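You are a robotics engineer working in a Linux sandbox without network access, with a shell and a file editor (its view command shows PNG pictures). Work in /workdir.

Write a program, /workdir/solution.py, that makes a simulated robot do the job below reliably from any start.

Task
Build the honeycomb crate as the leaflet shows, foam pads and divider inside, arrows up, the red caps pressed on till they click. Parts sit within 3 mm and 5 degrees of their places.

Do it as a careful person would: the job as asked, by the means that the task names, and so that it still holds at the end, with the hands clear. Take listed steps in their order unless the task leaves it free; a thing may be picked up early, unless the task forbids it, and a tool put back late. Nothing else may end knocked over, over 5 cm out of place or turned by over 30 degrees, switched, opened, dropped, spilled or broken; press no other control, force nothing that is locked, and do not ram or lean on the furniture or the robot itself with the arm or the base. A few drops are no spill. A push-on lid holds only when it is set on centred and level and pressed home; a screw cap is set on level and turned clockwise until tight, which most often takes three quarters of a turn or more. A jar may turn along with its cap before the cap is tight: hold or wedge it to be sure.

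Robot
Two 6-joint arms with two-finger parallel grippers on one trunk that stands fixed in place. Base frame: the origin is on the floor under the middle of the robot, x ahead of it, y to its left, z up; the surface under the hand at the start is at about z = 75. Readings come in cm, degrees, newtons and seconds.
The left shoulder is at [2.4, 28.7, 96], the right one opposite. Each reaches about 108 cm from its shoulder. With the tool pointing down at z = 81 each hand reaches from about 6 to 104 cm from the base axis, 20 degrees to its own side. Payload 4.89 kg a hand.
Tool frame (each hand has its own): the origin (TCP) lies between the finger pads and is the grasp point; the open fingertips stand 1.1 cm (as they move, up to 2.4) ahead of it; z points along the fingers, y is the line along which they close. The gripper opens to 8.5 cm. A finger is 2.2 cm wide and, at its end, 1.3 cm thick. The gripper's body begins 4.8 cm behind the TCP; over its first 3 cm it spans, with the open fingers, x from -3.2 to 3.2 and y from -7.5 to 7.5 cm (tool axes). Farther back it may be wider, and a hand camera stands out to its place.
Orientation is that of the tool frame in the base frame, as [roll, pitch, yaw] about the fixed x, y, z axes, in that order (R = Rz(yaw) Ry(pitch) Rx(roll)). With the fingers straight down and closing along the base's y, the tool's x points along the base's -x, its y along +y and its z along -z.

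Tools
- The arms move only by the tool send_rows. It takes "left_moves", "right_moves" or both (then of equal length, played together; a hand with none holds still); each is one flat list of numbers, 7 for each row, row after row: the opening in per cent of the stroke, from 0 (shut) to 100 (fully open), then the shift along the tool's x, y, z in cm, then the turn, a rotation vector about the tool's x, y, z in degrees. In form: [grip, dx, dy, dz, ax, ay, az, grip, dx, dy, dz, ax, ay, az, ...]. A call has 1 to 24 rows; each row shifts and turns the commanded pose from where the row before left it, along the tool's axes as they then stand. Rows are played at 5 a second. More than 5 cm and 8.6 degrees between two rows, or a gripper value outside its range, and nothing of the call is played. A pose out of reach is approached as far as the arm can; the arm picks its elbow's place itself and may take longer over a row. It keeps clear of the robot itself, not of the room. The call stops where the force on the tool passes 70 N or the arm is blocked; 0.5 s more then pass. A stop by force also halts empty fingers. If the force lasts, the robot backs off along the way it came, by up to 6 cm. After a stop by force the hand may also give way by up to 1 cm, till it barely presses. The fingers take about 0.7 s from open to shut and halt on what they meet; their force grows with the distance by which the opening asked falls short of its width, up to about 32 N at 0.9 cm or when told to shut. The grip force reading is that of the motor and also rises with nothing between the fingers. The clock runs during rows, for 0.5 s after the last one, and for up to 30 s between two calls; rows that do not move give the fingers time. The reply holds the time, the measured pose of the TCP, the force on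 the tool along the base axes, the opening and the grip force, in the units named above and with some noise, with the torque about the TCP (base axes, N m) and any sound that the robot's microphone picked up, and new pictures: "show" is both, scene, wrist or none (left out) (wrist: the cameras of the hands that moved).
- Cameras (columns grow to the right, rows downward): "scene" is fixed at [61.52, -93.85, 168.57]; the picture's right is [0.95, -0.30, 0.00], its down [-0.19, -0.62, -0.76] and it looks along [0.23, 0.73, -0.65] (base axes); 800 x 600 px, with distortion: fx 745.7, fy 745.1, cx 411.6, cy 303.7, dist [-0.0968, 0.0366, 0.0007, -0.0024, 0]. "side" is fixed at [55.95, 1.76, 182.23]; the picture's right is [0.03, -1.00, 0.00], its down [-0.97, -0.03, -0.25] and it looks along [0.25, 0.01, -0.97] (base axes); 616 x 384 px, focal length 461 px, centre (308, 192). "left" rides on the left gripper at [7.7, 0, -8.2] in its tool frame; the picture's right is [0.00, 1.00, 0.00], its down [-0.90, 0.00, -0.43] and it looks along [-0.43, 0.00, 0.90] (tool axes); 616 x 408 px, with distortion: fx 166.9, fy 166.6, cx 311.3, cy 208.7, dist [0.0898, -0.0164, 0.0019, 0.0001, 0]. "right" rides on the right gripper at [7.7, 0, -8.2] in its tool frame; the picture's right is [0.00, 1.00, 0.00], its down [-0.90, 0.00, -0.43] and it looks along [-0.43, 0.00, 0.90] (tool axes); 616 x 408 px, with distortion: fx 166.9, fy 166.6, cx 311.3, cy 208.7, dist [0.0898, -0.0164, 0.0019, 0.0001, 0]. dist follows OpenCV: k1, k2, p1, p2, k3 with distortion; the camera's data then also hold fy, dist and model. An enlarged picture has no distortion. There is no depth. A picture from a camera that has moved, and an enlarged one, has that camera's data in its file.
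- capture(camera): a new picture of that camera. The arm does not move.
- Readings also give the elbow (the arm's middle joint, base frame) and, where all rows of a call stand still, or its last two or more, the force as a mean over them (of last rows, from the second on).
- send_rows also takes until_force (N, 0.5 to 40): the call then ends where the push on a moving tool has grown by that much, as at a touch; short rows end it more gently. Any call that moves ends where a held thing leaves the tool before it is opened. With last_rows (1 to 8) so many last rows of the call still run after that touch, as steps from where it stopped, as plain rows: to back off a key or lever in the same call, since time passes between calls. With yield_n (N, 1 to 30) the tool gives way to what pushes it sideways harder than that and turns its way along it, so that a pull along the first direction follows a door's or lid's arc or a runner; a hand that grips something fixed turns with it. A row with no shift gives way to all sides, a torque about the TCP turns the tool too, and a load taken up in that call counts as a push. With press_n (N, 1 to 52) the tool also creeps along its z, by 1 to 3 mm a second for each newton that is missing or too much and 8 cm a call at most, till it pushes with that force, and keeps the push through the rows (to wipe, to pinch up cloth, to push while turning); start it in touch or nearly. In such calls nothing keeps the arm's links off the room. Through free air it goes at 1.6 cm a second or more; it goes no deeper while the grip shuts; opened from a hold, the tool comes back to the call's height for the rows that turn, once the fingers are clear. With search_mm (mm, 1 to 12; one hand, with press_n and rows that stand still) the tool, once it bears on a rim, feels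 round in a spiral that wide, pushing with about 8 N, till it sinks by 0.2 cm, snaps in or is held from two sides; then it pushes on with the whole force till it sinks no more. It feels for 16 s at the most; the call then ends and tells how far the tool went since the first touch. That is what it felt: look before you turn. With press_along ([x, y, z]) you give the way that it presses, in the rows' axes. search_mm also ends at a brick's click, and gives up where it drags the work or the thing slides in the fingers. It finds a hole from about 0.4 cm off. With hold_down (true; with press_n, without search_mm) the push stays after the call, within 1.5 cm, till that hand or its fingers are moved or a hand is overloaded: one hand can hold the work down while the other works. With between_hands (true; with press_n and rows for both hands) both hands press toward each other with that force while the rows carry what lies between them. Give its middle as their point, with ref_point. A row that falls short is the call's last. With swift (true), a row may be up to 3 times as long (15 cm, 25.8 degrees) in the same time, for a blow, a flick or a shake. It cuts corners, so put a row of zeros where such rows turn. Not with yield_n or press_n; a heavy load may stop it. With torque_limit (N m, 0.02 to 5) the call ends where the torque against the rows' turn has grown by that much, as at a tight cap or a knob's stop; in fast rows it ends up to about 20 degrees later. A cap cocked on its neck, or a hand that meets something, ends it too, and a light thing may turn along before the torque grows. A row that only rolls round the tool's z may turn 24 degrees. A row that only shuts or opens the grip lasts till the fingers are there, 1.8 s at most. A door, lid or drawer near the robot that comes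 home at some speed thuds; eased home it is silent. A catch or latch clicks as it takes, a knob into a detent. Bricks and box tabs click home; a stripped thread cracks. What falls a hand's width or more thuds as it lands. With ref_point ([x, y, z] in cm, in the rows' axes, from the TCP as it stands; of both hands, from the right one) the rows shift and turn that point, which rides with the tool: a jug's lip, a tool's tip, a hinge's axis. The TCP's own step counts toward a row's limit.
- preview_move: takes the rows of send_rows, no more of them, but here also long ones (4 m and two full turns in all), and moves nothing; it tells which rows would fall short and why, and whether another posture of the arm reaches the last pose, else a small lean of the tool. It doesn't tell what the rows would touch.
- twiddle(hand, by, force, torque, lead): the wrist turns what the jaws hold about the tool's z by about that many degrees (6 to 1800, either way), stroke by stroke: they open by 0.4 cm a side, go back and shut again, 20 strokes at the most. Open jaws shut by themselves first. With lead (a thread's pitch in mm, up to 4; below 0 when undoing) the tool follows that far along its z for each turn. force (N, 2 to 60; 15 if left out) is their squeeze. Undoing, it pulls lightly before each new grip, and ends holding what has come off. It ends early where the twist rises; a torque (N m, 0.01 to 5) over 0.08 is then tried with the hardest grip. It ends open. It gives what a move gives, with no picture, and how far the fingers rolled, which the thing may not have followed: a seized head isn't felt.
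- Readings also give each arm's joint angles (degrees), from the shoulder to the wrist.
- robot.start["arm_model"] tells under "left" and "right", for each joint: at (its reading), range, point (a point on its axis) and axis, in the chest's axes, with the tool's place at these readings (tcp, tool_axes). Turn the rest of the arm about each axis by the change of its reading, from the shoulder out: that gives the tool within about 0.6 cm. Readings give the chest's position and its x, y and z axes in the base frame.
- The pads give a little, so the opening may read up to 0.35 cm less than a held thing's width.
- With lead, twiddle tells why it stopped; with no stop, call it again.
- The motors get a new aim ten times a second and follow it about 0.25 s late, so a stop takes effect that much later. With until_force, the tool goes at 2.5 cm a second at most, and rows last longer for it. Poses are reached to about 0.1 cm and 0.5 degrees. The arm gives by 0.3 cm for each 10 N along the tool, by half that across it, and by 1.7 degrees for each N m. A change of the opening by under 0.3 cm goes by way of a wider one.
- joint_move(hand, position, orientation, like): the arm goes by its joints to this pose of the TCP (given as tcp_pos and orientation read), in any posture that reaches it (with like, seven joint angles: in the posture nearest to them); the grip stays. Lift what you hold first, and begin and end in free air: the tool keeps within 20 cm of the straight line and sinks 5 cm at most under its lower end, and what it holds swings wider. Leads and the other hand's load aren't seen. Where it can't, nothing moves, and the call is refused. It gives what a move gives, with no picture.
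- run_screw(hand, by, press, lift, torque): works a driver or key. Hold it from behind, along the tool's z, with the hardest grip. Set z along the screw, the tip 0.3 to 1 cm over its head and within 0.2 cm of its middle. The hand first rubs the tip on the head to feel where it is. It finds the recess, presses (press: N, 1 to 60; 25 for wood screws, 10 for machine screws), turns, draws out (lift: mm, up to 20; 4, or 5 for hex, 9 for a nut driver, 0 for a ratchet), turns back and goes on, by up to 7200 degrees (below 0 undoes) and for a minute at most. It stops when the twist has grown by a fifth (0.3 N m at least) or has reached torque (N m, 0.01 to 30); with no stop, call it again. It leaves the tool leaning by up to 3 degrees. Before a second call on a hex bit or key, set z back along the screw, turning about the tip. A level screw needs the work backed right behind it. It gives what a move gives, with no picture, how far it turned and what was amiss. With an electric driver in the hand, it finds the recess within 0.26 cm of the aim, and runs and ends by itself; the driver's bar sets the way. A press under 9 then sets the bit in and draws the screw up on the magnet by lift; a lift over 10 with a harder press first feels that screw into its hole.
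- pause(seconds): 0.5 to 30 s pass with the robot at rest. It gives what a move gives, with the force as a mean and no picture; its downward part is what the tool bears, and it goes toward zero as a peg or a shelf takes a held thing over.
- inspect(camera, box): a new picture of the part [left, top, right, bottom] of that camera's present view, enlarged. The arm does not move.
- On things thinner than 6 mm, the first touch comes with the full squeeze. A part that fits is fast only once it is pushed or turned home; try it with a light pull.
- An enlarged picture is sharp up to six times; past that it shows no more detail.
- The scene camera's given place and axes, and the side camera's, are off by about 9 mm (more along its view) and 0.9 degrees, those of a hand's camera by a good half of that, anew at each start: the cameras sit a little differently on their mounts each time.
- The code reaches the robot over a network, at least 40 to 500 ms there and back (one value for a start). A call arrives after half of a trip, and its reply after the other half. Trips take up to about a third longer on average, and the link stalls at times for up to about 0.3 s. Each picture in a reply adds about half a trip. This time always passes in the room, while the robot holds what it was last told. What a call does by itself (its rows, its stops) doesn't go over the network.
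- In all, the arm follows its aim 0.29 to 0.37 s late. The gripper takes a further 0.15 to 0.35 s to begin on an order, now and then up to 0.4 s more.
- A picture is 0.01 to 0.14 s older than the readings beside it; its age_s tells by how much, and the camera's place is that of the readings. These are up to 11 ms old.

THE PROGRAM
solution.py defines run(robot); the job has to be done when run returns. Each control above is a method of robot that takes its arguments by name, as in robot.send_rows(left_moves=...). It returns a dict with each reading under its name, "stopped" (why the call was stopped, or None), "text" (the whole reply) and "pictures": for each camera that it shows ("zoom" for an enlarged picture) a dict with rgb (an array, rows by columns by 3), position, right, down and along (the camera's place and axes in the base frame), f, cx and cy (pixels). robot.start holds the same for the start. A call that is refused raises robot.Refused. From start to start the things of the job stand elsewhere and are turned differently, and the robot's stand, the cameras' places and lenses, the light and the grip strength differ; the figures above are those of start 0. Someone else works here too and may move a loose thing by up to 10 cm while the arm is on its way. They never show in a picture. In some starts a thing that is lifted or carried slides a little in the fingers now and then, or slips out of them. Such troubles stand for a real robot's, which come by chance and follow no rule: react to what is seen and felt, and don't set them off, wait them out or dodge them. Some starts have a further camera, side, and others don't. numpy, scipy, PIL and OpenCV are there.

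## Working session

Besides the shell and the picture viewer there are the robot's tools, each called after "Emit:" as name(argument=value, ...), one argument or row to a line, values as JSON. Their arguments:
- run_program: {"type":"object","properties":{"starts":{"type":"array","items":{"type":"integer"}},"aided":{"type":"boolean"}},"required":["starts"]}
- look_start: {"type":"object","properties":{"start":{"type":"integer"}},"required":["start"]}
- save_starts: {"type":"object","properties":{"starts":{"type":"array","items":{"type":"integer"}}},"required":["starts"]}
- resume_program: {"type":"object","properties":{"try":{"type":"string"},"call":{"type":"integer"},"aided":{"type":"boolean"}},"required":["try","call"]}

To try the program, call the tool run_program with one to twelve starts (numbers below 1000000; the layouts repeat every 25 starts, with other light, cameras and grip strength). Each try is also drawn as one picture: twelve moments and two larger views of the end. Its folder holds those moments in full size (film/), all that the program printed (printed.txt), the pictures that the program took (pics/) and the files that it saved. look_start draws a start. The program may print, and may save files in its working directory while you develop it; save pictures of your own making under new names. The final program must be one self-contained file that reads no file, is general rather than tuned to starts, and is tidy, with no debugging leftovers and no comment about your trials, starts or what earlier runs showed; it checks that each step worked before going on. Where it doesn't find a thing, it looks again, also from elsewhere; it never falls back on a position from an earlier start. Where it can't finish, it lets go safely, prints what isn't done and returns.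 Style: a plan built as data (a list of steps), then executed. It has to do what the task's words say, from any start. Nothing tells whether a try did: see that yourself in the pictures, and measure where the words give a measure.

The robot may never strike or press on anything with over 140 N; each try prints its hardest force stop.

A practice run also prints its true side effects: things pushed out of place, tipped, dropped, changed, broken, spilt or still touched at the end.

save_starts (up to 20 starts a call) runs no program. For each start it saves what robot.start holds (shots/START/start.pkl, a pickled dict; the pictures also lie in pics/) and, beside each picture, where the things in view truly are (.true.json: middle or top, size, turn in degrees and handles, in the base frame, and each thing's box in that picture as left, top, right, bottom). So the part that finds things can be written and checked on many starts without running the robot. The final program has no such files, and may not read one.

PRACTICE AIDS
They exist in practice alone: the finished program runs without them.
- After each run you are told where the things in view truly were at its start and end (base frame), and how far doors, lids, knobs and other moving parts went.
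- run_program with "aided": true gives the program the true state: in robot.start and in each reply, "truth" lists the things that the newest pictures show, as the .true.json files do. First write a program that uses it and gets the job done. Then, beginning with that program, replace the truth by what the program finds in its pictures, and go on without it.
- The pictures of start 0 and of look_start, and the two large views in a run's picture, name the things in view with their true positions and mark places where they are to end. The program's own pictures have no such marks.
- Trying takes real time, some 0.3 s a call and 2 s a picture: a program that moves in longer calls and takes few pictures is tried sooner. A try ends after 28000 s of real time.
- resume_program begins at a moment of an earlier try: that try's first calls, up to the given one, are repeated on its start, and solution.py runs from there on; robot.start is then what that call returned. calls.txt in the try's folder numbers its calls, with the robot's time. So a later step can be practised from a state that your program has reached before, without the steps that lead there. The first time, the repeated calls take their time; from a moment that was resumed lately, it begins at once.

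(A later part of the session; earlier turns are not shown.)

View /tmp/ends.png

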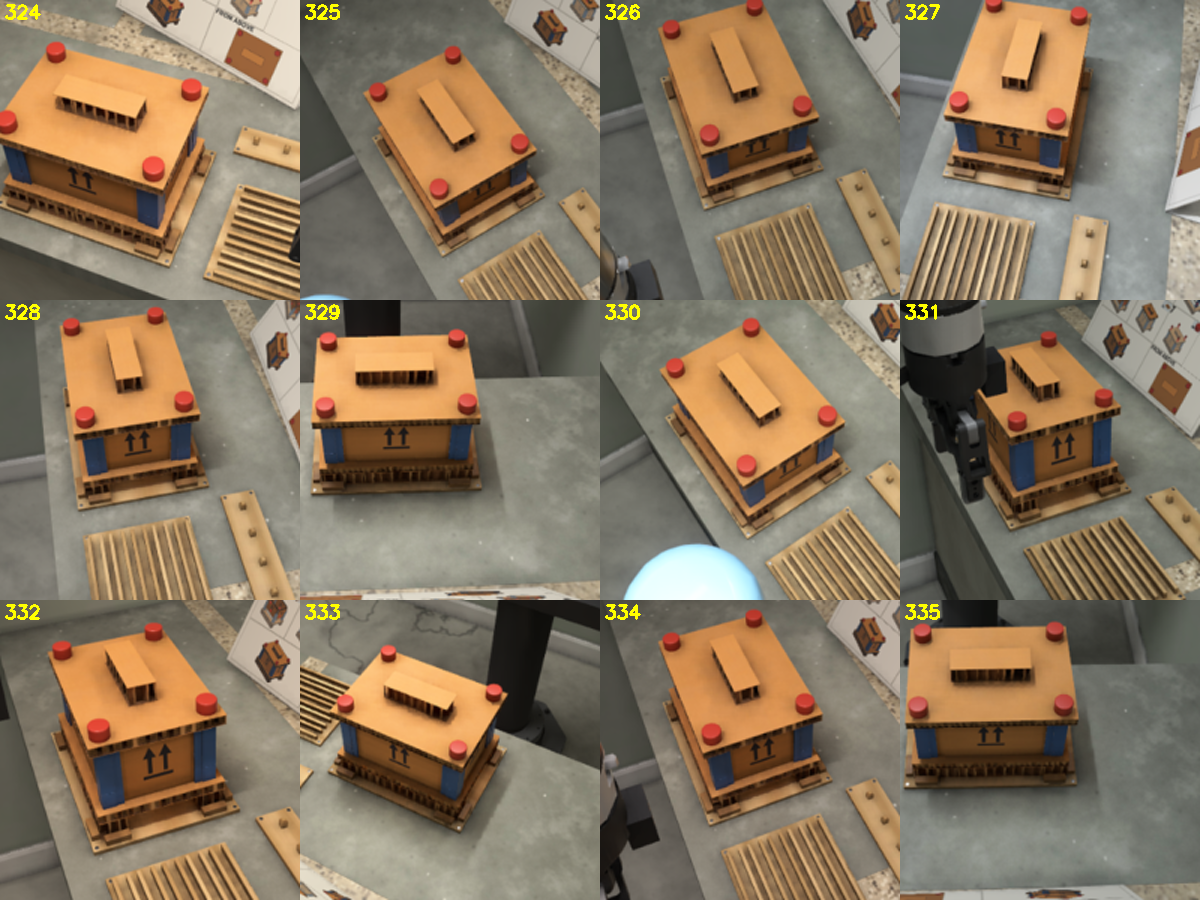

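View /workdir/runs/057_start331/film.png

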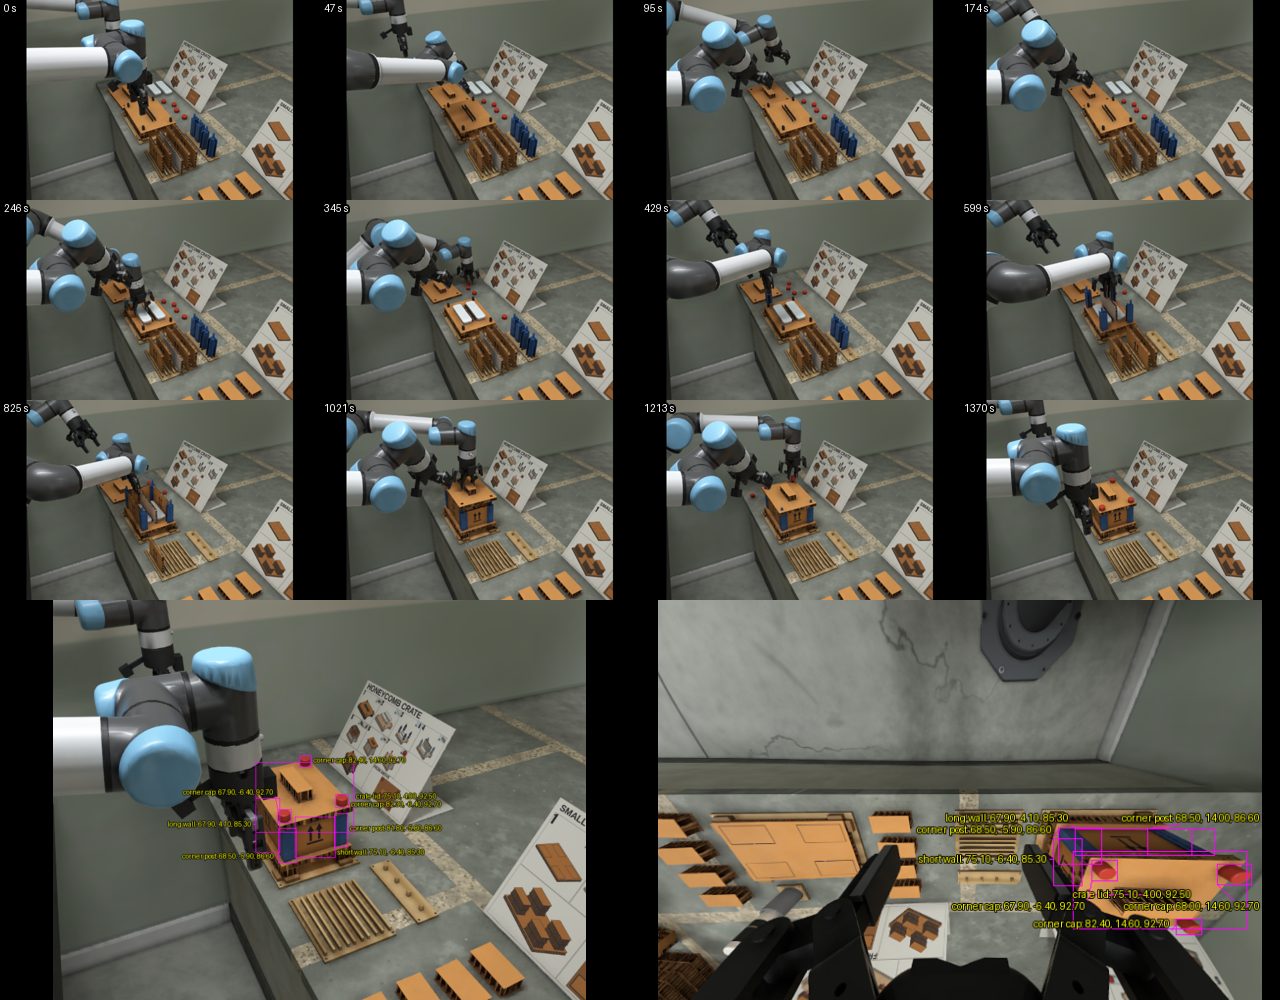

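Emit:
run_program(
  starts=[336,337,338,339,340,341,342,343,344,345,346,347],
)

```text
start 336: the program ran to its end; ended at 1259 s after 612 calls; force stops 0; side effects: none; picture: runs/058_start336/film.png
truly, at the start (base frame, cm): corner post middle [90.5, -16.0, 82.1], turned -90.0 degrees; corner post middle [90.5, -20.0, 82.1], turned 0.0 degrees; corner post middle [89.5, -25.0, 82.1], turned 90.0 degrees; corner post middle [89.5, -31.0, 82.1], turned 180.0 degrees; short wall middle [66.4, -24.5, 80.8], turned -90.0 degrees; short wall middle [69.7, -24.5, 80.8], turned -90.0 degrees; white divider middle [73.0, -24.5, 80.0], turned -90.0 degrees; long wall middle [76.3, -24.5, 80.8], turned -90.0 degrees; long wall middle [79.6, -24.5, 80.8], turned -90.0 degrees; foam pad middle [90.3, 28.9, 76.0], turned -89.0 degrees; foam pad middle [98.8, 26.1, 76.0], turned -96.0 degrees; crate lid middle [75.4, 36.1, 77.2], turned -90.0 degrees; corner cap middle [96.5, 2.1, 75.9], turned 8.0 degrees; corner cap middle [92.1, 11.6, 75.9], turned 14.0 degrees; corner cap middle [90.5, 2.5, 75.9], turned 20.0 degrees; corner cap middle [89.4, -5.9, 75.9], turned -6.0 degrees
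truly, at the end (base frame, cm): corner post middle [81.7, 13.9, 86.6], turned -180.0 degrees; corner post middle [68.5, -6.0, 86.6], turned 0.0 degrees; corner post middle [81.7, -6.0, 86.6], turned 92.0 degrees; corner post middle [68.4, 13.9, 86.6], turned -90.0 degrees; short wall middle [75.1, -6.5, 85.3], turned 0.0 degrees; short wall middle [75.1, 14.5, 85.3], turned 180.0 degrees; white divider middle [75.1, 4.1, 84.5], turned -90.0 degrees; long wall middle [67.9, 4.0, 85.3], turned -90.0 degrees; long wall middle [82.2, 4.0, 85.3], turned -90.0 degrees; foam pad middle [78.8, 4.1, 81.3], turned -90.0 degrees; foam pad middle [71.3, 4.1, 81.3], turned -90.0 degrees; crate lid middle [75.1, 3.9, 92.5], turned -90.0 degrees; corner cap middle [82.3, -6.5, 92.7], turned 129.0 degrees; corner cap middle [82.3, 14.5, 92.7], turned 8.0 degrees; corner cap middle [67.9, 14.5, 92.7], turned 10.0 degrees; corner cap middle [67.9, -6.5, 92.7], turned 30.0 degrees
the fingers did not get hold of the pad; trying again
the cap is not where it was; trying again
the cap slipped out of the fingers; trying again
The crate is built.

start 337: the program ran to its end; ended at 1217 s after 580 calls; force stops 0; side effects: none; picture: runs/058_start337/film.png
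truly, at the start (base frame, cm): corner post middle [90.5, -16.0, 82.1], turned -90.0 degrees; corner post middle [90.5, -20.0, 82.1], turned 0.0 degrees; corner post middle [89.5, -25.0, 82.1], turned 90.0 degrees; corner post middle [89.5, -31.0, 82.1], turned 180.0 degrees; short wall middle [66.4, -24.5, 80.8], turned -90.0 degrees; short wall middle [69.7, -24.5, 80.8], turned -90.0 degrees; white divider middle [73.0, -24.5, 80.0], turned -90.0 degrees; long wall middle [76.3, -24.5, 80.8], turned -90.0 degrees; long wall middle [79.6, -24.5, 80.8], turned -90.0 degrees; foam pad middle [89.9, 28.5, 76.0], turned -89.0 degrees; foam pad middle [102.8, 30.4, 76.0], turned -62.0 degrees; crate lid middle [73.5, 37.3, 77.2], turned -80.0 degrees; corner cap middle [91.4, 17.0, 75.9], turned 10.0 degrees; corner cap middle [89.8, 5.7, 75.9], turned -7.0 degrees; corner cap middle [89.9, 0.3, 75.9], turned -5.0 degrees; corner cap middle [90.7, -8.6, 75.9], turned -3.0 degrees
truly, at the end (base frame, cm): corner post middle [81.8, 14.1, 86.6], turned 180.0 degrees; corner post middle [68.5, -5.8, 86.6], turned 0.0 degrees; corner post middle [81.8, -5.8, 86.6], turned 88.0 degrees; corner post middle [68.5, 14.1, 86.6], turned -90.0 degrees; short wall middle [75.1, -6.3, 85.3], turned 0.0 degrees; short wall middle [75.2, 14.6, 85.3], turned -180.0 degrees; white divider middle [75.2, 4.2, 84.5], turned -90.0 degrees; long wall middle [68.0, 4.2, 85.3], turned -90.0 degrees; long wall middle [82.4, 4.2, 85.3], turned -90.0 degrees; foam pad middle [78.8, 4.2, 81.3], turned -90.0 degrees; foam pad middle [71.4, 4.0, 81.3], turned -90.0 degrees; crate lid middle [75.1, 4.1, 92.5], turned -90.0 degrees; corner cap middle [68.0, 14.6, 92.7], turned 1.0 degrees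; corner cap middle [82.4, 14.6, 92.7], turned -21.0 degrees; corner cap middle [67.9, -6.4, 92.7], turned 52.0 degrees; corner cap middle [82.4, -6.4, 92.7], turned 41.0 degrees
the divider is not where it was; trying again
The crate is built.

start 338: the program ran to its end; ended at 1141 s after 552 calls; force stops 0; side effects: none; picture: runs/058_start338/film.png
truly, at the start (base frame, cm): corner post middle [90.5, -16.0, 82.1], turned -90.0 degrees; corner post middle [90.5, -20.0, 82.1], turned 0.0 degrees; corner post middle [89.5, -25.0, 82.1], turned 90.0 degrees; corner post middle [89.5, -31.0, 82.1], turned 180.0 degrees; short wall middle [66.4, -24.5, 80.8], turned -90.0 degrees; short wall middle [69.7, -24.5, 80.8], turned -90.0 degrees; white divider middle [73.0, -24.5, 80.0], turned -90.0 degrees; long wall middle [76.3, -24.5, 80.8], turned -90.0 degrees; long wall middle [79.6, -24.5, 80.8], turned -90.0 degrees; foam pad middle [89.2, 31.7, 76.0], turned -94.0 degrees; foam pad middle [96.4, 31.5, 76.0], turned -92.0 degrees; crate lid middle [74.9, 36.1, 77.2], turned -92.0 degrees; corner cap middle [96.8, 2.5, 75.9], turned 3.0 degrees; corner cap middle [91.4, 12.6, 75.9], turned -21.0 degrees; corner cap middle [89.9, 7.2, 75.9], turned -17.0 degrees; corner cap middle [93.9, -6.7, 75.9], turned -2.0 degrees
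truly, at the end (base frame, cm): corner post middle [81.8, 14.0, 86.6], turned -180.0 degrees; corner post middle [68.6, -6.0, 86.6], turned 0.0 degrees; corner post middle [81.8, -6.0, 86.6], turned 89.0 degrees; corner post middle [68.5, 13.9, 86.6], turned -90.0 degrees; short wall middle [75.2, -6.5, 85.3], turned 0.0 degrees; short wall middle [75.1, 14.5, 85.3], turned 0.0 degrees; white divider middle [75.2, 4.0, 84.5], turned -90.0 degrees; long wall middle [68.0, 3.9, 85.3], turned -90.0 degrees; long wall middle [82.4, 4.0, 85.3], turned -90.0 degrees; foam pad middle [78.9, 3.9, 81.3], turned -89.0 degrees; foam pad middle [71.6, 4.0, 81.3], turned -90.0 degrees; crate lid middle [75.1, 4.0, 92.5], turned -90.0 degrees; corner cap middle [68.0, -6.5, 92.7], turned 28.0 degrees; corner cap middle [82.3, 14.5, 92.7], turned -27.0 degrees; corner cap middle [68.0, 14.5, 92.7], turned -27.0 degrees; corner cap middle [82.4, -6.5, 92.7], turned 0.0 degrees
The crate is built.

start 339: the program ran to its end; ended at 1856 s after 844 calls; force stops 0; side effects: none; picture: runs/058_start339/film.png
truly, at the start (base frame, cm): corner post middle [90.5, -16.0, 82.1], turned -90.0 degrees; corner post middle [90.5, -20.0, 82.1], turned 0.0 degrees; corner post middle [89.5, -25.0, 82.1], turned 90.0 degrees; corner post middle [89.5, -31.0, 82.1], turned 180.0 degrees; short wall middle [66.4, -24.5, 80.8], turned -90.0 degrees; short wall middle [69.7, -24.5, 80.8], turned -90.0 degrees; white divider middle [73.0, -24.5, 80.0], turned -90.0 degrees; long wall middle [76.3, -24.5, 80.8], turned -90.0 degrees; long wall middle [79.6, -24.5, 80.8], turned -90.0 degrees; foam pad middle [89.2, 31.0, 76.0], turned -89.0 degrees; foam pad middle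 [97.5, 28.5, 76.0], turned -88.0 degrees; crate lid middle [73.6, 38.1, 77.2], turned -101.0 degrees; corner cap middle [90.5, 14.8, 75.9], turned 1.0 degrees; corner cap middle [92.7, 9.8, 75.9], turned -15.0 degrees; corner cap middle [90.1, 2.6, 75.9], turned -2.0 degrees; corner cap middle [96.1, 0.4, 75.9], turned -23.0 degrees
truly, at the end (base frame, cm): corner post middle [81.9, 14.1, 86.6], turned -180.0 degrees; corner post middle [68.5, -5.8, 86.6], turned 3.0 degrees; corner post middle [81.9, -5.8, 86.6], turned 86.0 degrees; corner post middle [68.6, 14.1, 86.6], turned -90.0 degrees; short wall middle [75.2, 14.7, 85.3], turned 180.0 degrees; short wall middle [75.2, -6.3, 85.3], turned 0.0 degrees; white divider middle [75.2, 4.3, 84.5], turned -90.0 degrees; long wall middle [82.5, 4.2, 85.3], turned -90.0 degrees; long wall middle [68.0, 4.2, 85.3], turned 90.0 degrees; foam pad middle [78.8, 4.1, 81.3], turned -90.0 degrees; foam pad middle [71.6, 4.1, 81.3], turned -90.0 degrees; crate lid middle [75.3, 4.1, 92.5], turned -90.0 degrees; corner cap middle [68.0, 14.6, 92.7], turned -18.0 degrees; corner cap middle [82.4, 14.6, 92.7], turned 9.0 degrees; corner cap middle [68.0, -6.4, 92.7], turned -11.0 degrees; corner cap middle [82.4, -6.4, 92.7], turned 23.0 degrees
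the cap slipped out of the fingers; trying again
the long wall cannot be set down where it is to go; trying again
the fingers did not get hold of the long wall; trying again
The crate is built.

start 340: the program ran to its end; ended at 1092 s after 580 calls; force stops 0; side effects: none; picture: runs/058_start340/film.png
truly, at the start (base frame, cm): corner post middle [90.5, -16.0, 82.1], turned -90.0 degrees; corner post middle [90.5, -20.0, 82.1], turned 0.0 degrees; corner post middle [89.5, -25.0, 82.1], turned 90.0 degrees; corner post middle [89.5, -31.0, 82.1], turned 180.0 degrees; short wall middle [66.4, -24.5, 80.8], turned -90.0 degrees; short wall middle [69.7, -24.5, 80.8], turned -90.0 degrees; white divider middle [73.0, -24.5, 80.0], turned -90.0 degrees; long wall middle [76.3, -24.5, 80.8], turned -90.0 degrees; long wall middle [79.6, -24.5, 80.8], turned -90.0 degrees; foam pad middle [89.3, 28.2, 76.0], turned -87.0 degrees; foam pad middle [96.6, 29.1, 76.0], turned -91.0 degrees; crate lid middle [73.7, 36.8, 77.2], turned -82.0 degrees; corner cap middle [94.3, 16.3, 75.9], turned -9.0 degrees; corner cap middle [90.8, 11.2, 75.9], turned 4.0 degrees; corner cap middle [90.0, -0.6, 75.9], turned 0.0 degrees; corner cap middle [96.8, -0.3, 75.9], turned 33.0 degrees
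truly, at the end (base frame, cm): corner post middle [81.7, 14.0, 86.6], turned 180.0 degrees; corner post middle [68.5, -6.0, 86.6], turned 0.0 degrees; corner post middle [81.8, -5.9, 86.6], turned 90.0 degrees; corner post middle [68.4, 13.9, 86.6], turned -90.0 degrees; short wall middle [75.1, -6.5, 85.3], turned 0.0 degrees; short wall middle [75.0, 14.5, 85.3], turned -180.0 degrees; white divider middle [75.2, 4.1, 84.5], turned -90.0 degrees; long wall middle [68.0, 4.0, 85.3], turned -90.0 degrees; long wall middle [82.3, 4.1, 85.3], turned -90.0 degrees; foam pad middle [78.8, 4.1, 81.3], turned -91.0 degrees; foam pad middle [71.5, 4.0, 81.3], turned -90.0 degrees; crate lid middle [75.1, 4.0, 92.5], turned -90.0 degrees; corner cap middle [82.3, 14.5, 92.7], turned -23.0 degrees; corner cap middle [67.9, 14.5, 92.7], turned -22.0 degrees; corner cap middle [82.4, -6.5, 92.7], turned -1.0 degrees; corner cap middle [68.0, -6.5, 92.7], turned 69.0 degrees
the cap is not where it was; trying again
The crate is built.

start 341: the program ran to its end; ended at 1011 s after 523 calls; force stops 0; side effects: none; picture: runs/058_start341/film.png
truly, at the start (base frame, cm): corner post middle [90.5, -16.0, 82.1], turned -90.0 degrees; corner post middle [90.5, -20.0, 82.1], turned 0.0 degrees; corner post middle [89.5, -25.0, 82.1], turned 90.0 degrees; corner post middle [89.5, -31.0, 82.1], turned 180.0 degrees; short wall middle [66.4, -24.5, 80.8], turned -90.0 degrees; short wall middle [69.7, -24.5, 80.8], turned -90.0 degrees; white divider middle [73.0, -24.5, 80.0], turned -90.0 degrees; long wall middle [76.3, -24.5, 80.8], turned -90.0 degrees; long wall middle [79.6, -24.5, 80.8], turned -90.0 degrees; foam pad middle [88.8,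 32.0, 76.0], turned -83.0 degrees; foam pad middle [97.0, 31.0, 76.0], turned -90.0 degrees; crate lid middle [72.1, 34.1, 77.2], turned -90.0 degrees; corner cap middle [90.1, 12.0, 75.9], turned 20.0 degrees; corner cap middle [95.9, 5.9, 75.9], turned -19.0 degrees; corner cap middle [91.6, -0.5, 75.9], turned -2.0 degrees; corner cap middle [91.3, -6.3, 75.9], turned -15.0 degrees
truly, at the end (base frame, cm): corner post middle [81.8, 14.0, 86.6], turned -179.0 degrees; corner post middle [68.5, -5.9, 86.6], turned 0.0 degrees; corner post middle [81.7, -5.9, 86.6], turned 90.0 degrees; corner post middle [68.5, 14.0, 86.6], turned -90.0 degrees; short wall middle [75.1, -6.4, 85.3], turned 0.0 degrees; short wall middle [75.1, 14.6, 85.3], turned 0.0 degrees; white divider middle [75.1, 4.1, 84.5], turned -90.0 degrees; long wall middle [67.9, 4.1, 85.3], turned -90.0 degrees; long wall middle [82.3, 4.0, 85.3], turned -90.0 degrees; foam pad middle [78.9, 4.0, 81.3], turned -90.0 degrees; foam pad middle [71.5, 4.0, 81.3], turned -90.0 degrees; crate lid middle [75.1, 4.0, 92.5], turned -90.0 degrees; corner cap middle [82.3, 14.6, 92.7], turned 16.0 degrees; corner cap middle [67.9, 14.6, 92.7], turned -32.0 degrees; corner cap middle [82.3, -6.4, 92.7], turned -26.0 degrees; corner cap middle [67.9, -6.4, 92.7], turned -16.0 degrees
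The crate is built.

start 342: the program ran to its end; ended at 1583 s after 679 calls; force stops 0; side effects: none; picture: runs/058_start342/film.png
truly, at the start (base frame, cm): corner post middle [90.5, -16.0, 82.1], turned -90.0 degrees; corner post middle [90.5, -20.0, 82.1], turned 0.0 degrees; corner post middle [89.5, -25.0, 82.1], turned 90.0 degrees; corner post middle [89.5, -31.0, 82.1], turned 180.0 degrees; short wall middle [66.4, -24.5, 80.8], turned -90.0 degrees; short wall middle [69.7, -24.5, 80.8], turned -90.0 degrees; white divider middle [73.0, -24.5, 80.0], turned -90.0 degrees; long wall middle [76.3, -24.5, 80.8], turned -90.0 degrees; long wall middle [79.6, -24.5, 80.8], turned -90.0 degrees; foam pad middle [89.2, 28.9, 76.0], turned -97.0 degrees; foam pad middle [97.8, 31.8, 76.0], turned -100.0 degrees; crate lid middle [73.6, 34.3, 77.2], turned -85.0 degrees; corner cap middle [92.0, 14.1, 75.9], turned -1.0 degrees; corner cap middle [93.8, 7.5, 75.9], turned -25.0 degrees; corner cap middle [93.4, 1.6, 75.9], turned 24.0 degrees; corner cap middle [90.1, -4.8, 75.9], turned -26.0 degrees
truly, at the end (base frame, cm): corner post middle [81.8, 14.0, 86.6], turned 180.0 degrees; corner post middle [68.5, -5.8, 86.6], turned 4.0 degrees; corner post middle [81.8, -5.9, 86.6], turned 90.0 degrees; corner post middle [68.5, 14.0, 86.6], turned -89.0 degrees; short wall middle [75.2, -6.4, 85.3], turned 0.0 degrees; short wall middle [75.1, 14.6, 85.3], turned 0.0 degrees; white divider middle [75.2, 4.1, 84.5], turned -90.0 degrees; long wall middle [68.0, 4.1, 85.3], turned -90.0 degrees; long wall middle [82.4, 4.0, 85.3], turned -90.0 degrees; foam pad middle [78.9, 4.0, 81.3], turned -90.0 degrees; foam pad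 middle [71.4, 4.1, 81.3], turned -90.0 degrees; crate lid middle [75.2, 4.1, 92.5], turned -90.0 degrees; corner cap middle [82.3, 14.6, 92.7], turned -9.0 degrees; corner cap middle [68.0, 14.6, 92.7], turned -41.0 degrees; corner cap middle [68.0, -6.4, 92.7], turned 75.0 degrees; corner cap middle [82.4, -6.4, 92.7], turned -29.0 degrees
the pad slipped out of the fingers; trying again
the cap is not where it was; trying again
the post slipped out of the fingers; trying again
the post is not where it was; trying again
The crate is built.

start 343: the program ran to its end; ended at 1044 s after 546 calls; force stops 0; side effects: none; picture: runs/058_start343/film.png
truly, at the start (base frame, cm): corner post middle [90.5, -16.0, 82.1], turned -90.0 degrees; corner post middle [90.5, -20.0, 82.1], turned 0.0 degrees; corner post middle [89.5, -25.0, 82.1], turned 90.0 degrees; corner post middle [89.5, -31.0, 82.1], turned 180.0 degrees; short wall middle [66.4, -24.5, 80.8], turned -90.0 degrees; short wall middle [69.7, -24.5, 80.8], turned -90.0 degrees; white divider middle [73.0, -24.5, 80.0], turned -90.0 degrees; long wall middle [76.3, -24.5, 80.8], turned -90.0 degrees; long wall middle [79.6, -24.5, 80.8], turned -90.0 degrees; foam pad middle [87.9, 28.0, 76.0], turned -77.0 degrees; foam pad middle [97.7, 28.9, 76.0], turned -86.0 degrees; crate lid middle [72.8, 34.4, 77.2], turned -91.0 degrees; corner cap middle [89.8, 16.3, 75.9], turned 3.0 degrees; corner cap middle [90.1, 10.1, 75.9], turned 25.0 degrees; corner cap middle [92.3, 0.5, 75.9], turned 0.0 degrees; corner cap middle [89.9, -5.7, 75.9], turned -16.0 degrees
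truly, at the end (base frame, cm): corner post middle [81.8, 14.0, 86.6], turned -180.0 degrees; corner post middle [68.6, -6.1, 86.6], turned -1.0 degrees; corner post middle [81.9, -6.0, 86.6], turned 93.0 degrees; corner post middle [68.6, 13.9, 86.6], turned -90.0 degrees; short wall middle [75.2, -6.6, 85.3], turned 0.0 degrees; short wall middle [75.2, 14.5, 85.3], turned 0.0 degrees; white divider middle [75.3, 3.9, 84.5], turned -90.0 degrees; long wall middle [68.1, 3.9, 85.3], turned -90.0 degrees; long wall middle [82.4, 4.0, 85.3], turned -90.0 degrees; foam pad middle [78.9, 4.0, 81.3], turned -90.0 degrees; foam pad middle [71.5, 3.8, 81.3], turned -90.0 degrees; crate lid middle [75.3, 3.9, 92.5], turned -90.0 degrees; corner cap middle [68.0, 14.5, 92.7], turned -5.0 degrees; corner cap middle [68.1, -6.6, 92.7], turned 48.0 degrees; corner cap middle [82.4, 14.5, 92.7], turned -10.0 degrees; corner cap middle [82.5, -6.5, 92.7], turned -4.0 degrees
The crate is built.

start 344: the program ran to its end; ended at 1134 s after 550 calls; force stops 0; side effects: none; picture: runs/058_start344/film.png
truly, at the start (base frame, cm): corner post middle [90.5, -16.0, 82.1], turned -90.0 degrees; corner post middle [90.5, -20.0, 82.1], turned 0.0 degrees; corner post middle [89.5, -25.0, 82.1], turned 90.0 degrees; corner post middle [89.5, -31.0, 82.1], turned 180.0 degrees; short wall middle [66.4, -24.5, 80.8], turned -90.0 degrees; short wall middle [69.7, -24.5, 80.8], turned -90.0 degrees; white divider middle [73.0, -24.5, 80.0], turned -90.0 degrees; long wall middle [76.3, -24.5, 80.8], turned -90.0 degrees; long wall middle [79.6, -24.5, 80.8], turned -90.0 degrees; foam pad middle [89.5, 31.0, 76.0], turned -82.0 degrees; foam pad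 middle [97.7, 31.9, 76.0], turned -89.0 degrees; crate lid middle [74.3, 35.2, 77.2], turned -92.0 degrees; corner cap middle [92.8, 16.8, 75.9], turned -39.0 degrees; corner cap middle [95.5, 11.1, 75.9], turned -13.0 degrees; corner cap middle [93.3, 5.6, 75.9], turned -3.0 degrees; corner cap middle [98.7, 5.0, 75.9], turned -6.0 degrees
truly, at the end (base frame, cm): corner post middle [82.0, -5.9, 86.6], turned 90.0 degrees; corner post middle [68.7, -5.9, 86.6], turned 0.0 degrees; corner post middle [81.9, 14.0, 86.6], turned -180.0 degrees; corner post middle [68.7, 14.0, 86.6], turned -90.0 degrees; short wall middle [75.3, -6.4, 85.3], turned 180.0 degrees; short wall middle [75.3, 14.6, 85.3], turned -180.0 degrees; white divider middle [75.3, 4.0, 84.5], turned -90.0 degrees; long wall middle [68.1, 4.1, 85.3], turned -90.0 degrees; long wall middle [82.5, 4.0, 85.3], turned -90.0 degrees; foam pad middle [79.0, 4.0, 81.3], turned -90.0 degrees; foam pad middle [71.5, 4.1, 81.3], turned -90.0 degrees; crate lid middle [75.3, 4.0, 92.5], turned -90.0 degrees; corner cap middle [82.5, 14.6, 92.7], turned 64.0 degrees; corner cap middle [68.1, 14.6, 92.7], turned -27.0 degrees; corner cap middle [68.1, -6.5, 92.7], turned 14.0 degrees; corner cap middle [82.5, -6.4, 92.7], turned 3.0 degrees
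the fingers did not get hold of the cap; trying again
The crate is built.

start 345: the program ran to its end; ended at 1872 s after 611 calls; force stops 0; side effects: none; picture: runs/058_start345/film.png
truly, at the start (base frame, cm): corner post middle [90.5, -16.0, 82.1], turned -90.0 degrees; corner post middle [90.5, -20.0, 82.1], turned 0.0 degrees; corner post middle [89.5, -25.0, 82.1], turned 90.0 degrees; corner post middle [89.5, -31.0, 82.1], turned 180.0 degrees; short wall middle [66.4, -24.5, 80.8], turned -90.0 degrees; short wall middle [69.7, -24.5, 80.8], turned -90.0 degrees; white divider middle [73.0, -24.5, 80.0], turned -90.0 degrees; long wall middle [76.3, -24.5, 80.8], turned -90.0 degrees; long wall middle [79.6, -24.5, 80.8], turned -90.0 degrees; foam pad middle [90.7, 32.6, 76.0], turned -90.0 degrees; foam pad middle [97.8, 33.4, 76.0], turned -93.0 degrees; crate lid middle [74.8, 34.5, 77.2], turned -85.0 degrees; corner cap middle [90.8, 13.3, 75.9], turned 9.0 degrees; corner cap middle [91.3, 6.2, 75.9], turned -26.0 degrees; corner cap middle [95.3, 0.5, 75.9], turned 11.0 degrees; corner cap middle [92.6, -7.9, 75.9], turned 38.0 degrees
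truly, at the end (base frame, cm): corner post middle [90.5, -16.0, 82.1], turned -90.0 degrees; corner post middle [90.5, -20.0, 82.1], turned 0.0 degrees; corner post middle [89.5, -25.0, 82.1], turned 90.0 degrees; corner post middle [89.5, -31.0, 82.1], turned 180.0 degrees; short wall middle [66.4, -24.5, 80.8], turned -90.0 degrees; short wall middle [69.7, -24.5, 80.8], turned -90.0 degrees; white divider middle [73.0, -24.5, 80.0], turned -90.0 degrees; long wall middle [76.3, -24.5, 80.8], turned -90.0 degrees; long wall middle [79.6, -24.5, 80.8], turned -90.0 degrees; foam pad middle [78.4, 2.4, 81.3], turned -90.0 degrees; foam pad middle [71.2, 4.6, 81.3], turned -90.0 degrees; crate lid middle [74.8, 34.5, 77.2], turned -85.0 degrees; corner cap middle [89.1, 35.0, 75.9], turned -2.0 degrees; corner cap middle [89.2, 28.0, 75.9], turned -33.0 degrees; corner cap middle [104.9, 0.2, 75.9], turned 10.0 degrees; corner cap middle [92.6, -7.9, 75.9], turned 38.0 degrees
the cap is not where it was; trying again
Stopped: too many attempts have failed. Not done: bring the caps within reach; set a corner post; set a corner post; set a corner post; set a corner post; stand the divider; look over the crate; slide in a long wall; slide in a long wall; look over the crate; slide in a short wall; slide in a short wall; look over the crate; put on the lid; press on a cap; press on a cap; press on a cap; press on a cap; look over the crate

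start 346: the program ran to its end; ended at 1124 s after 576 calls; force stops 0; side effects: none; picture: runs/058_start346/film.png
truly, at the start (base frame, cm): corner post middle [90.5, -16.0, 82.1], turned -90.0 degrees; corner post middle [90.5, -20.0, 82.1], turned 0.0 degrees; corner post middle [89.5, -25.0, 82.1], turned 90.0 degrees; corner post middle [89.5, -31.0, 82.1], turned 180.0 degrees; short wall middle [66.4, -24.5, 80.8], turned -90.0 degrees; short wall middle [69.7, -24.5, 80.8], turned -90.0 degrees; white divider middle [73.0, -24.5, 80.0], turned -90.0 degrees; long wall middle [76.3, -24.5, 80.8], turned -90.0 degrees; long wall middle [79.6, -24.5, 80.8], turned -90.0 degrees; foam pad middle [89.7, 35.8, 76.0], turned -94.0 degrees; foam pad middle [98.2, 33.2, 76.0], turned -89.0 degrees; crate lid middle [75.1, 38.1, 77.2], turned -87.0 degrees; corner cap middle [92.7, 19.4, 75.9], turned -9.0 degrees; corner cap middle [92.4, 8.9, 75.9], turned 23.0 degrees; corner cap middle [92.7, 2.6, 75.9], turned -21.0 degrees; corner cap middle [91.3, -7.9, 75.9], turned 25.0 degrees
truly, at the end (base frame, cm): corner post middle [81.7, 14.1, 86.6], turned 179.0 degrees; corner post middle [68.5, -5.9, 86.6], turned 0.0 degrees; corner post middle [81.8, -5.9, 86.6], turned 88.0 degrees; corner post middle [68.4, 14.0, 86.6], turned -90.0 degrees; short wall middle [75.1, -6.4, 85.3], turned -180.0 degrees; short wall middle [75.0, 14.6, 85.3], turned -180.0 degrees; white divider middle [75.1, 4.1, 84.5], turned -90.0 degrees; long wall middle [67.9, 4.1, 85.3], turned -90.0 degrees; long wall middle [82.3, 4.2, 85.3], turned -90.0 degrees; foam pad middle [78.8, 4.1, 81.3], turned -90.0 degrees; foam pad middle [71.4, 4.2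, 81.3], turned -90.0 degrees; crate lid middle [75.1, 4.1, 92.5], turned -90.0 degrees; corner cap middle [67.9, 14.6, 92.7], turned -21.0 degrees; corner cap middle [82.3, 14.6, 92.7], turned 21.0 degrees; corner cap middle [67.9, -6.4, 92.7], turned 31.0 degrees; corner cap middle [82.3, -6.4, 92.7], turned 33.0 degrees
the cap is not where it was; trying again
The crate is built.

start 347: the program ran to its end; ended at 1401 s after 598 calls; force stops 0; side effects: none; picture: runs/058_start347/film.png
truly, at the start (base frame, cm): corner post middle [90.5, -16.0, 82.1], turned -90.0 degrees; corner post middle [90.5, -20.0, 82.1], turned 0.0 degrees; corner post middle [89.5, -25.0, 82.1], turned 90.0 degrees; corner post middle [89.5, -31.0, 82.1], turned 180.0 degrees; short wall middle [66.4, -24.5, 80.8], turned -90.0 degrees; short wall middle [69.7, -24.5, 80.8], turned -90.0 degrees; white divider middle [73.0, -24.5, 80.0], turned -90.0 degrees; long wall middle [76.3, -24.5, 80.8], turned -90.0 degrees; long wall middle [79.6, -24.5, 80.8], turned -90.0 degrees; foam pad middle [89.5, 33.9, 76.0], turned -87.0 degrees; foam pad middle [97.0, 31.0, 76.0], turned -90.0 degrees; crate lid middle [73.8, 36.0, 77.2], turned -90.0 degrees; corner cap middle [91.0, 13.8, 75.9], turned 10.0 degrees; corner cap middle [93.6, 7.8, 75.9], turned 1.0 degrees; corner cap middle [95.7, 1.7, 75.9], turned -20.0 degrees; corner cap middle [94.2, -4.1, 75.9], turned -9.0 degrees
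truly, at the end (base frame, cm): corner post middle [81.7, -5.8, 86.6], turned 89.0 degrees; corner post middle [68.4, -5.9, 86.6], turned 0.0 degrees; corner post middle [81.7, 14.1, 86.6], turned 178.0 degrees; corner post middle [68.4, 14.0, 86.6], turned -90.0 degrees; short wall middle [75.0, -6.4, 85.3], turned -180.0 degrees; short wall middle [75.1, 14.6, 85.3], turned -180.0 degrees; white divider middle [75.1, 4.2, 84.5], turned -90.0 degrees; long wall middle [67.9, 4.1, 85.3], turned -90.0 degrees; long wall middle [82.3, 4.1, 85.3], turned -90.0 degrees; foam pad middle [78.7, 4.0, 81.3], turned -90.0 degrees; foam pad middle [71.4, 4.0, 81.3], turned -90.0 degrees; crate lid middle [75.1, 4.0, 92.5], turned -90.0 degrees; corner cap middle [67.9, 14.6, 92.7], turned 5.0 degrees; corner cap middle [67.9, -6.4, 92.7], turned 25.0 degrees; corner cap middle [82.3, 14.6, 92.7], turned -32.0 degrees; corner cap middle [82.3, -6.4, 92.7], turned 0.0 degrees
The crate is built.
```

```bash
cd /workdir && cmp solution.py dev/final_056.py && ls runs/058_start345/pics | wc -l && awk '{print $1,$2,$4}' runs/058_start345/calls.txt | sed -n '130,611p' | awk '{printf "%s:%s:%s ", $1,$2,substr($3,1,4)} END{print ""}' | cut -c1-5000
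```

```text
396
130:347.4:send 131:347.9:insp 132:348.7:insp 133:351.4:send 134:352.7:send 135:354.4:send 136:356.0:send 137:358.7:send 138:359.2:insp 139:359.9:insp 140:367.1:send 141:367.5:insp 142:371.0:send 143:371.6:insp 144:375.6:send 145:376.0:insp 146:381.3:send 147:381.8:insp 148:386.4:send 149:386.9:insp 150:405.8:send 151:406.4:insp 152:409.8:send 153:410.3:insp 154:413.1:send 155:413.6:insp 156:421.5:send 157:423.3:send 158:425.4:send 159:426.6:send 160:428.6:send 161:431.1:send 162:432.5:send 163:435.8:send 164:441.8:send 165:443.1:send 166:443.5:insp 167:447.0:send 168:447.5:insp 169:452.2:send 170:452.6:insp 171:456.7:send 172:457.2:insp 173:476.1:send 174:476.6:insp 175:480.0:send 176:480.5:insp 177:483.3:send 178:483.8:insp 179:491.6:send 180:493.5:send 181:495.6:send 182:497.6:send 183:499.6:send 184:501.1:send 185:502.8:send 186:508.9:send 187:510.2:send 188:510.6:insp 189:514.1:send 190:514.6:insp 191:519.2:send 192:519.7:insp 193:522.5:send 194:523.0:insp 195:542.0:send 196:542.6:insp 197:546.0:send 198:546.6:insp 199:551.3:send 200:551.8:insp 201:559.0:send 202:561.2:send 203:562.8:send 204:565.7:send 205:567.2:send 206:569.9:send 207:576.0:send 208:577.3:send 209:577.9:insp 210:581.3:send 211:581.9:insp 212:586.5:send 213:587.0:insp 214:591.0:send 215:591.5:insp 216:610.4:send 217:610.9:insp 218:614.4:send 219:614.9:insp 220:619.4:send 221:619.9:insp 222:628.7:send 223:630.0:send 224:631.9:send 225:634.1:send 226:635.8:send 227:638.7:send 228:640.2:send 229:642.9:send 230:648.9:send 231:650.1:send 232:650.6:insp 233:654.0:send 234:654.5:insp 235:659.1:send 236:659.6:insp 237:663.0:send 238:663.5:insp 239:681.7:send 240:682.2:insp 241:685.6:send 242:686.2:insp 243:688.9:send 244:689.5:insp 245:697.3:send 246:699.2:send 247:701.1:send 248:702.3:send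 249:703.6:send 250:705.5:send 251:708.4:send 252:709.8:send 253:713.1:send 254:719.1:send 255:720.4:send 256:720.9:insp 257:724.3:send 258:724.8:insp 259:729.4:send 260:729.9:insp 261:733.0:send 262:733.5:insp 263:751.9:send 264:752.4:insp 265:755.8:send 266:756.2:insp 267:759.0:send 268:759.5:insp 269:767.5:send 270:769.2:send 271:771.3:send 272:772.6:send 273:774.2:send 274:777.2:send 275:778.6:send 276:781.3:send 277:787.4:send 278:788.7:send 279:789.3:insp 280:792.7:send 281:793.2:insp 282:797.9:send 283:798.4:insp 284:801.4:send 285:801.9:insp 286:819.7:send 287:820.1:insp 288:823.5:send 289:824.0:insp 290:828.5:send 291:829.0:insp 292:837.7:send 293:839.6:send 294:841.5:send 295:842.8:send 296:844.7:send 297:847.5:send 298:849.0:send 299:852.3:send 300:858.2:send 301:858.7:insp 302:862.8:send 303:863.3:insp 304:866.1:send 305:866.6:insp 306:869.4:send 307:869.9:insp 308:896.7:send 309:897.2:insp 310:900.6:send 311:901.2:insp 312:904.0:send 313:904.5:insp 314:911.7:send 315:913.6:send 316:915.5:send 317:917.3:send 318:919.5:send 319:921.0:send 320:922.7:send 321:926.8:send 322:927.4:insp 323:931.4:send 324:931.9:insp 325:934.6:send 326:935.1:insp 327:937.9:send 328:938.4:insp 329:959.9:send 330:960.4:insp 331:963.8:send 332:964.4:insp 333:967.1:send 334:967.6:insp 335:975.6:send 336:977.4:send 337:979.5:send 338:981.4:send 339:984.5:send 340:986.0:send 341:989.3:send 342:995.3:send 343:996.6:send 344:997.1:insp 345:1000.5:send 346:1001.0:insp 347:1005.6:send 348:1006.2:insp 349:1009.2:send 350:1009.8:insp 351:1031.8:send 352:1032.4:insp 353:1035.8:send 354:1036.3:insp 355:1039.1:send 356:1039.6:insp 357:1047.7:send 358:1049.7:send 359:1051.8:send 360:1053.7:send 361:1056.6:send 362:1058.1:send 363:1061.3:send 364:1067.2:send 365:1067.7:insp 366:1071.8:send 367:1072.3:insp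 368:1075.7:send 369:1076.2:insp 370:1079.0:send 371:1079.6:insp 372:1098.4:send 373:1098.9:insp 374:1102.3:send 375:1102.8:insp 376:1107.4:send 377:1107.9:insp 378:1115.4:send 379:1117.1:send 380:1119.2:send 381:1121.0:send 382:1124.0:send 383:1125.5:send 384:1128.6:send 385:1134.6:send 386:1135.9:send 387:1136.4:insp 388:1140.0:send 389:1140.4:insp 390:1145.1:send 391:1145.7:insp 392:1148.7:send 393:1149.2:insp 394:1170.7:send 395:1171.2:insp 396:1174.7:send 397:1175.1:insp 398:1179.8:send 399:1180.3:insp 400:1189.5:send 401:1191.8:send 402:1194.7:send 403:1196.8:send 404:1200.0:send 405:1202.8:send 406:1204.3:send 407:1206.4:send 408:1212.6:send 409:1214.2:send 410:1214.8:insp 411:1218.9:send 412:1219.5:insp 413:1222.9:send 414:1223.4:insp 415:1226.2:send 416:1226.7:insp 417:1251.9:send 418:1252.5:insp 419:1255.9:send 420:1256.3:insp 421:1259.2:send 422:1259.7:insp 423:1268.3:send 424:1270.0:send 425:1272.1:send 426:1274.0:send 427:1276.8:send 428:1278.4:send 429:1281.5:send 430:1287.5:send 431:1289.7:send 432:1290.2:insp 433:1294.2:send 434:1294.7:insp 435:1297.5:send 436:1298.1:insp 437:1300.9:send 438:1301.4:insp 439:1325.5:send 440:1326.0:insp 441:1329.4:send 442:1329.9:insp 443:1332.6:send 444:1333.1:insp 445:1341.7:send 446:1343.5:send 447:1345.5:send 448:1347.4:send 449:1350.0:send 450:1351.5:send 451:1355.0:send 452:1361.1:send 453:1363.3:send 454:1363.7:insp 455:1367.8:send
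```

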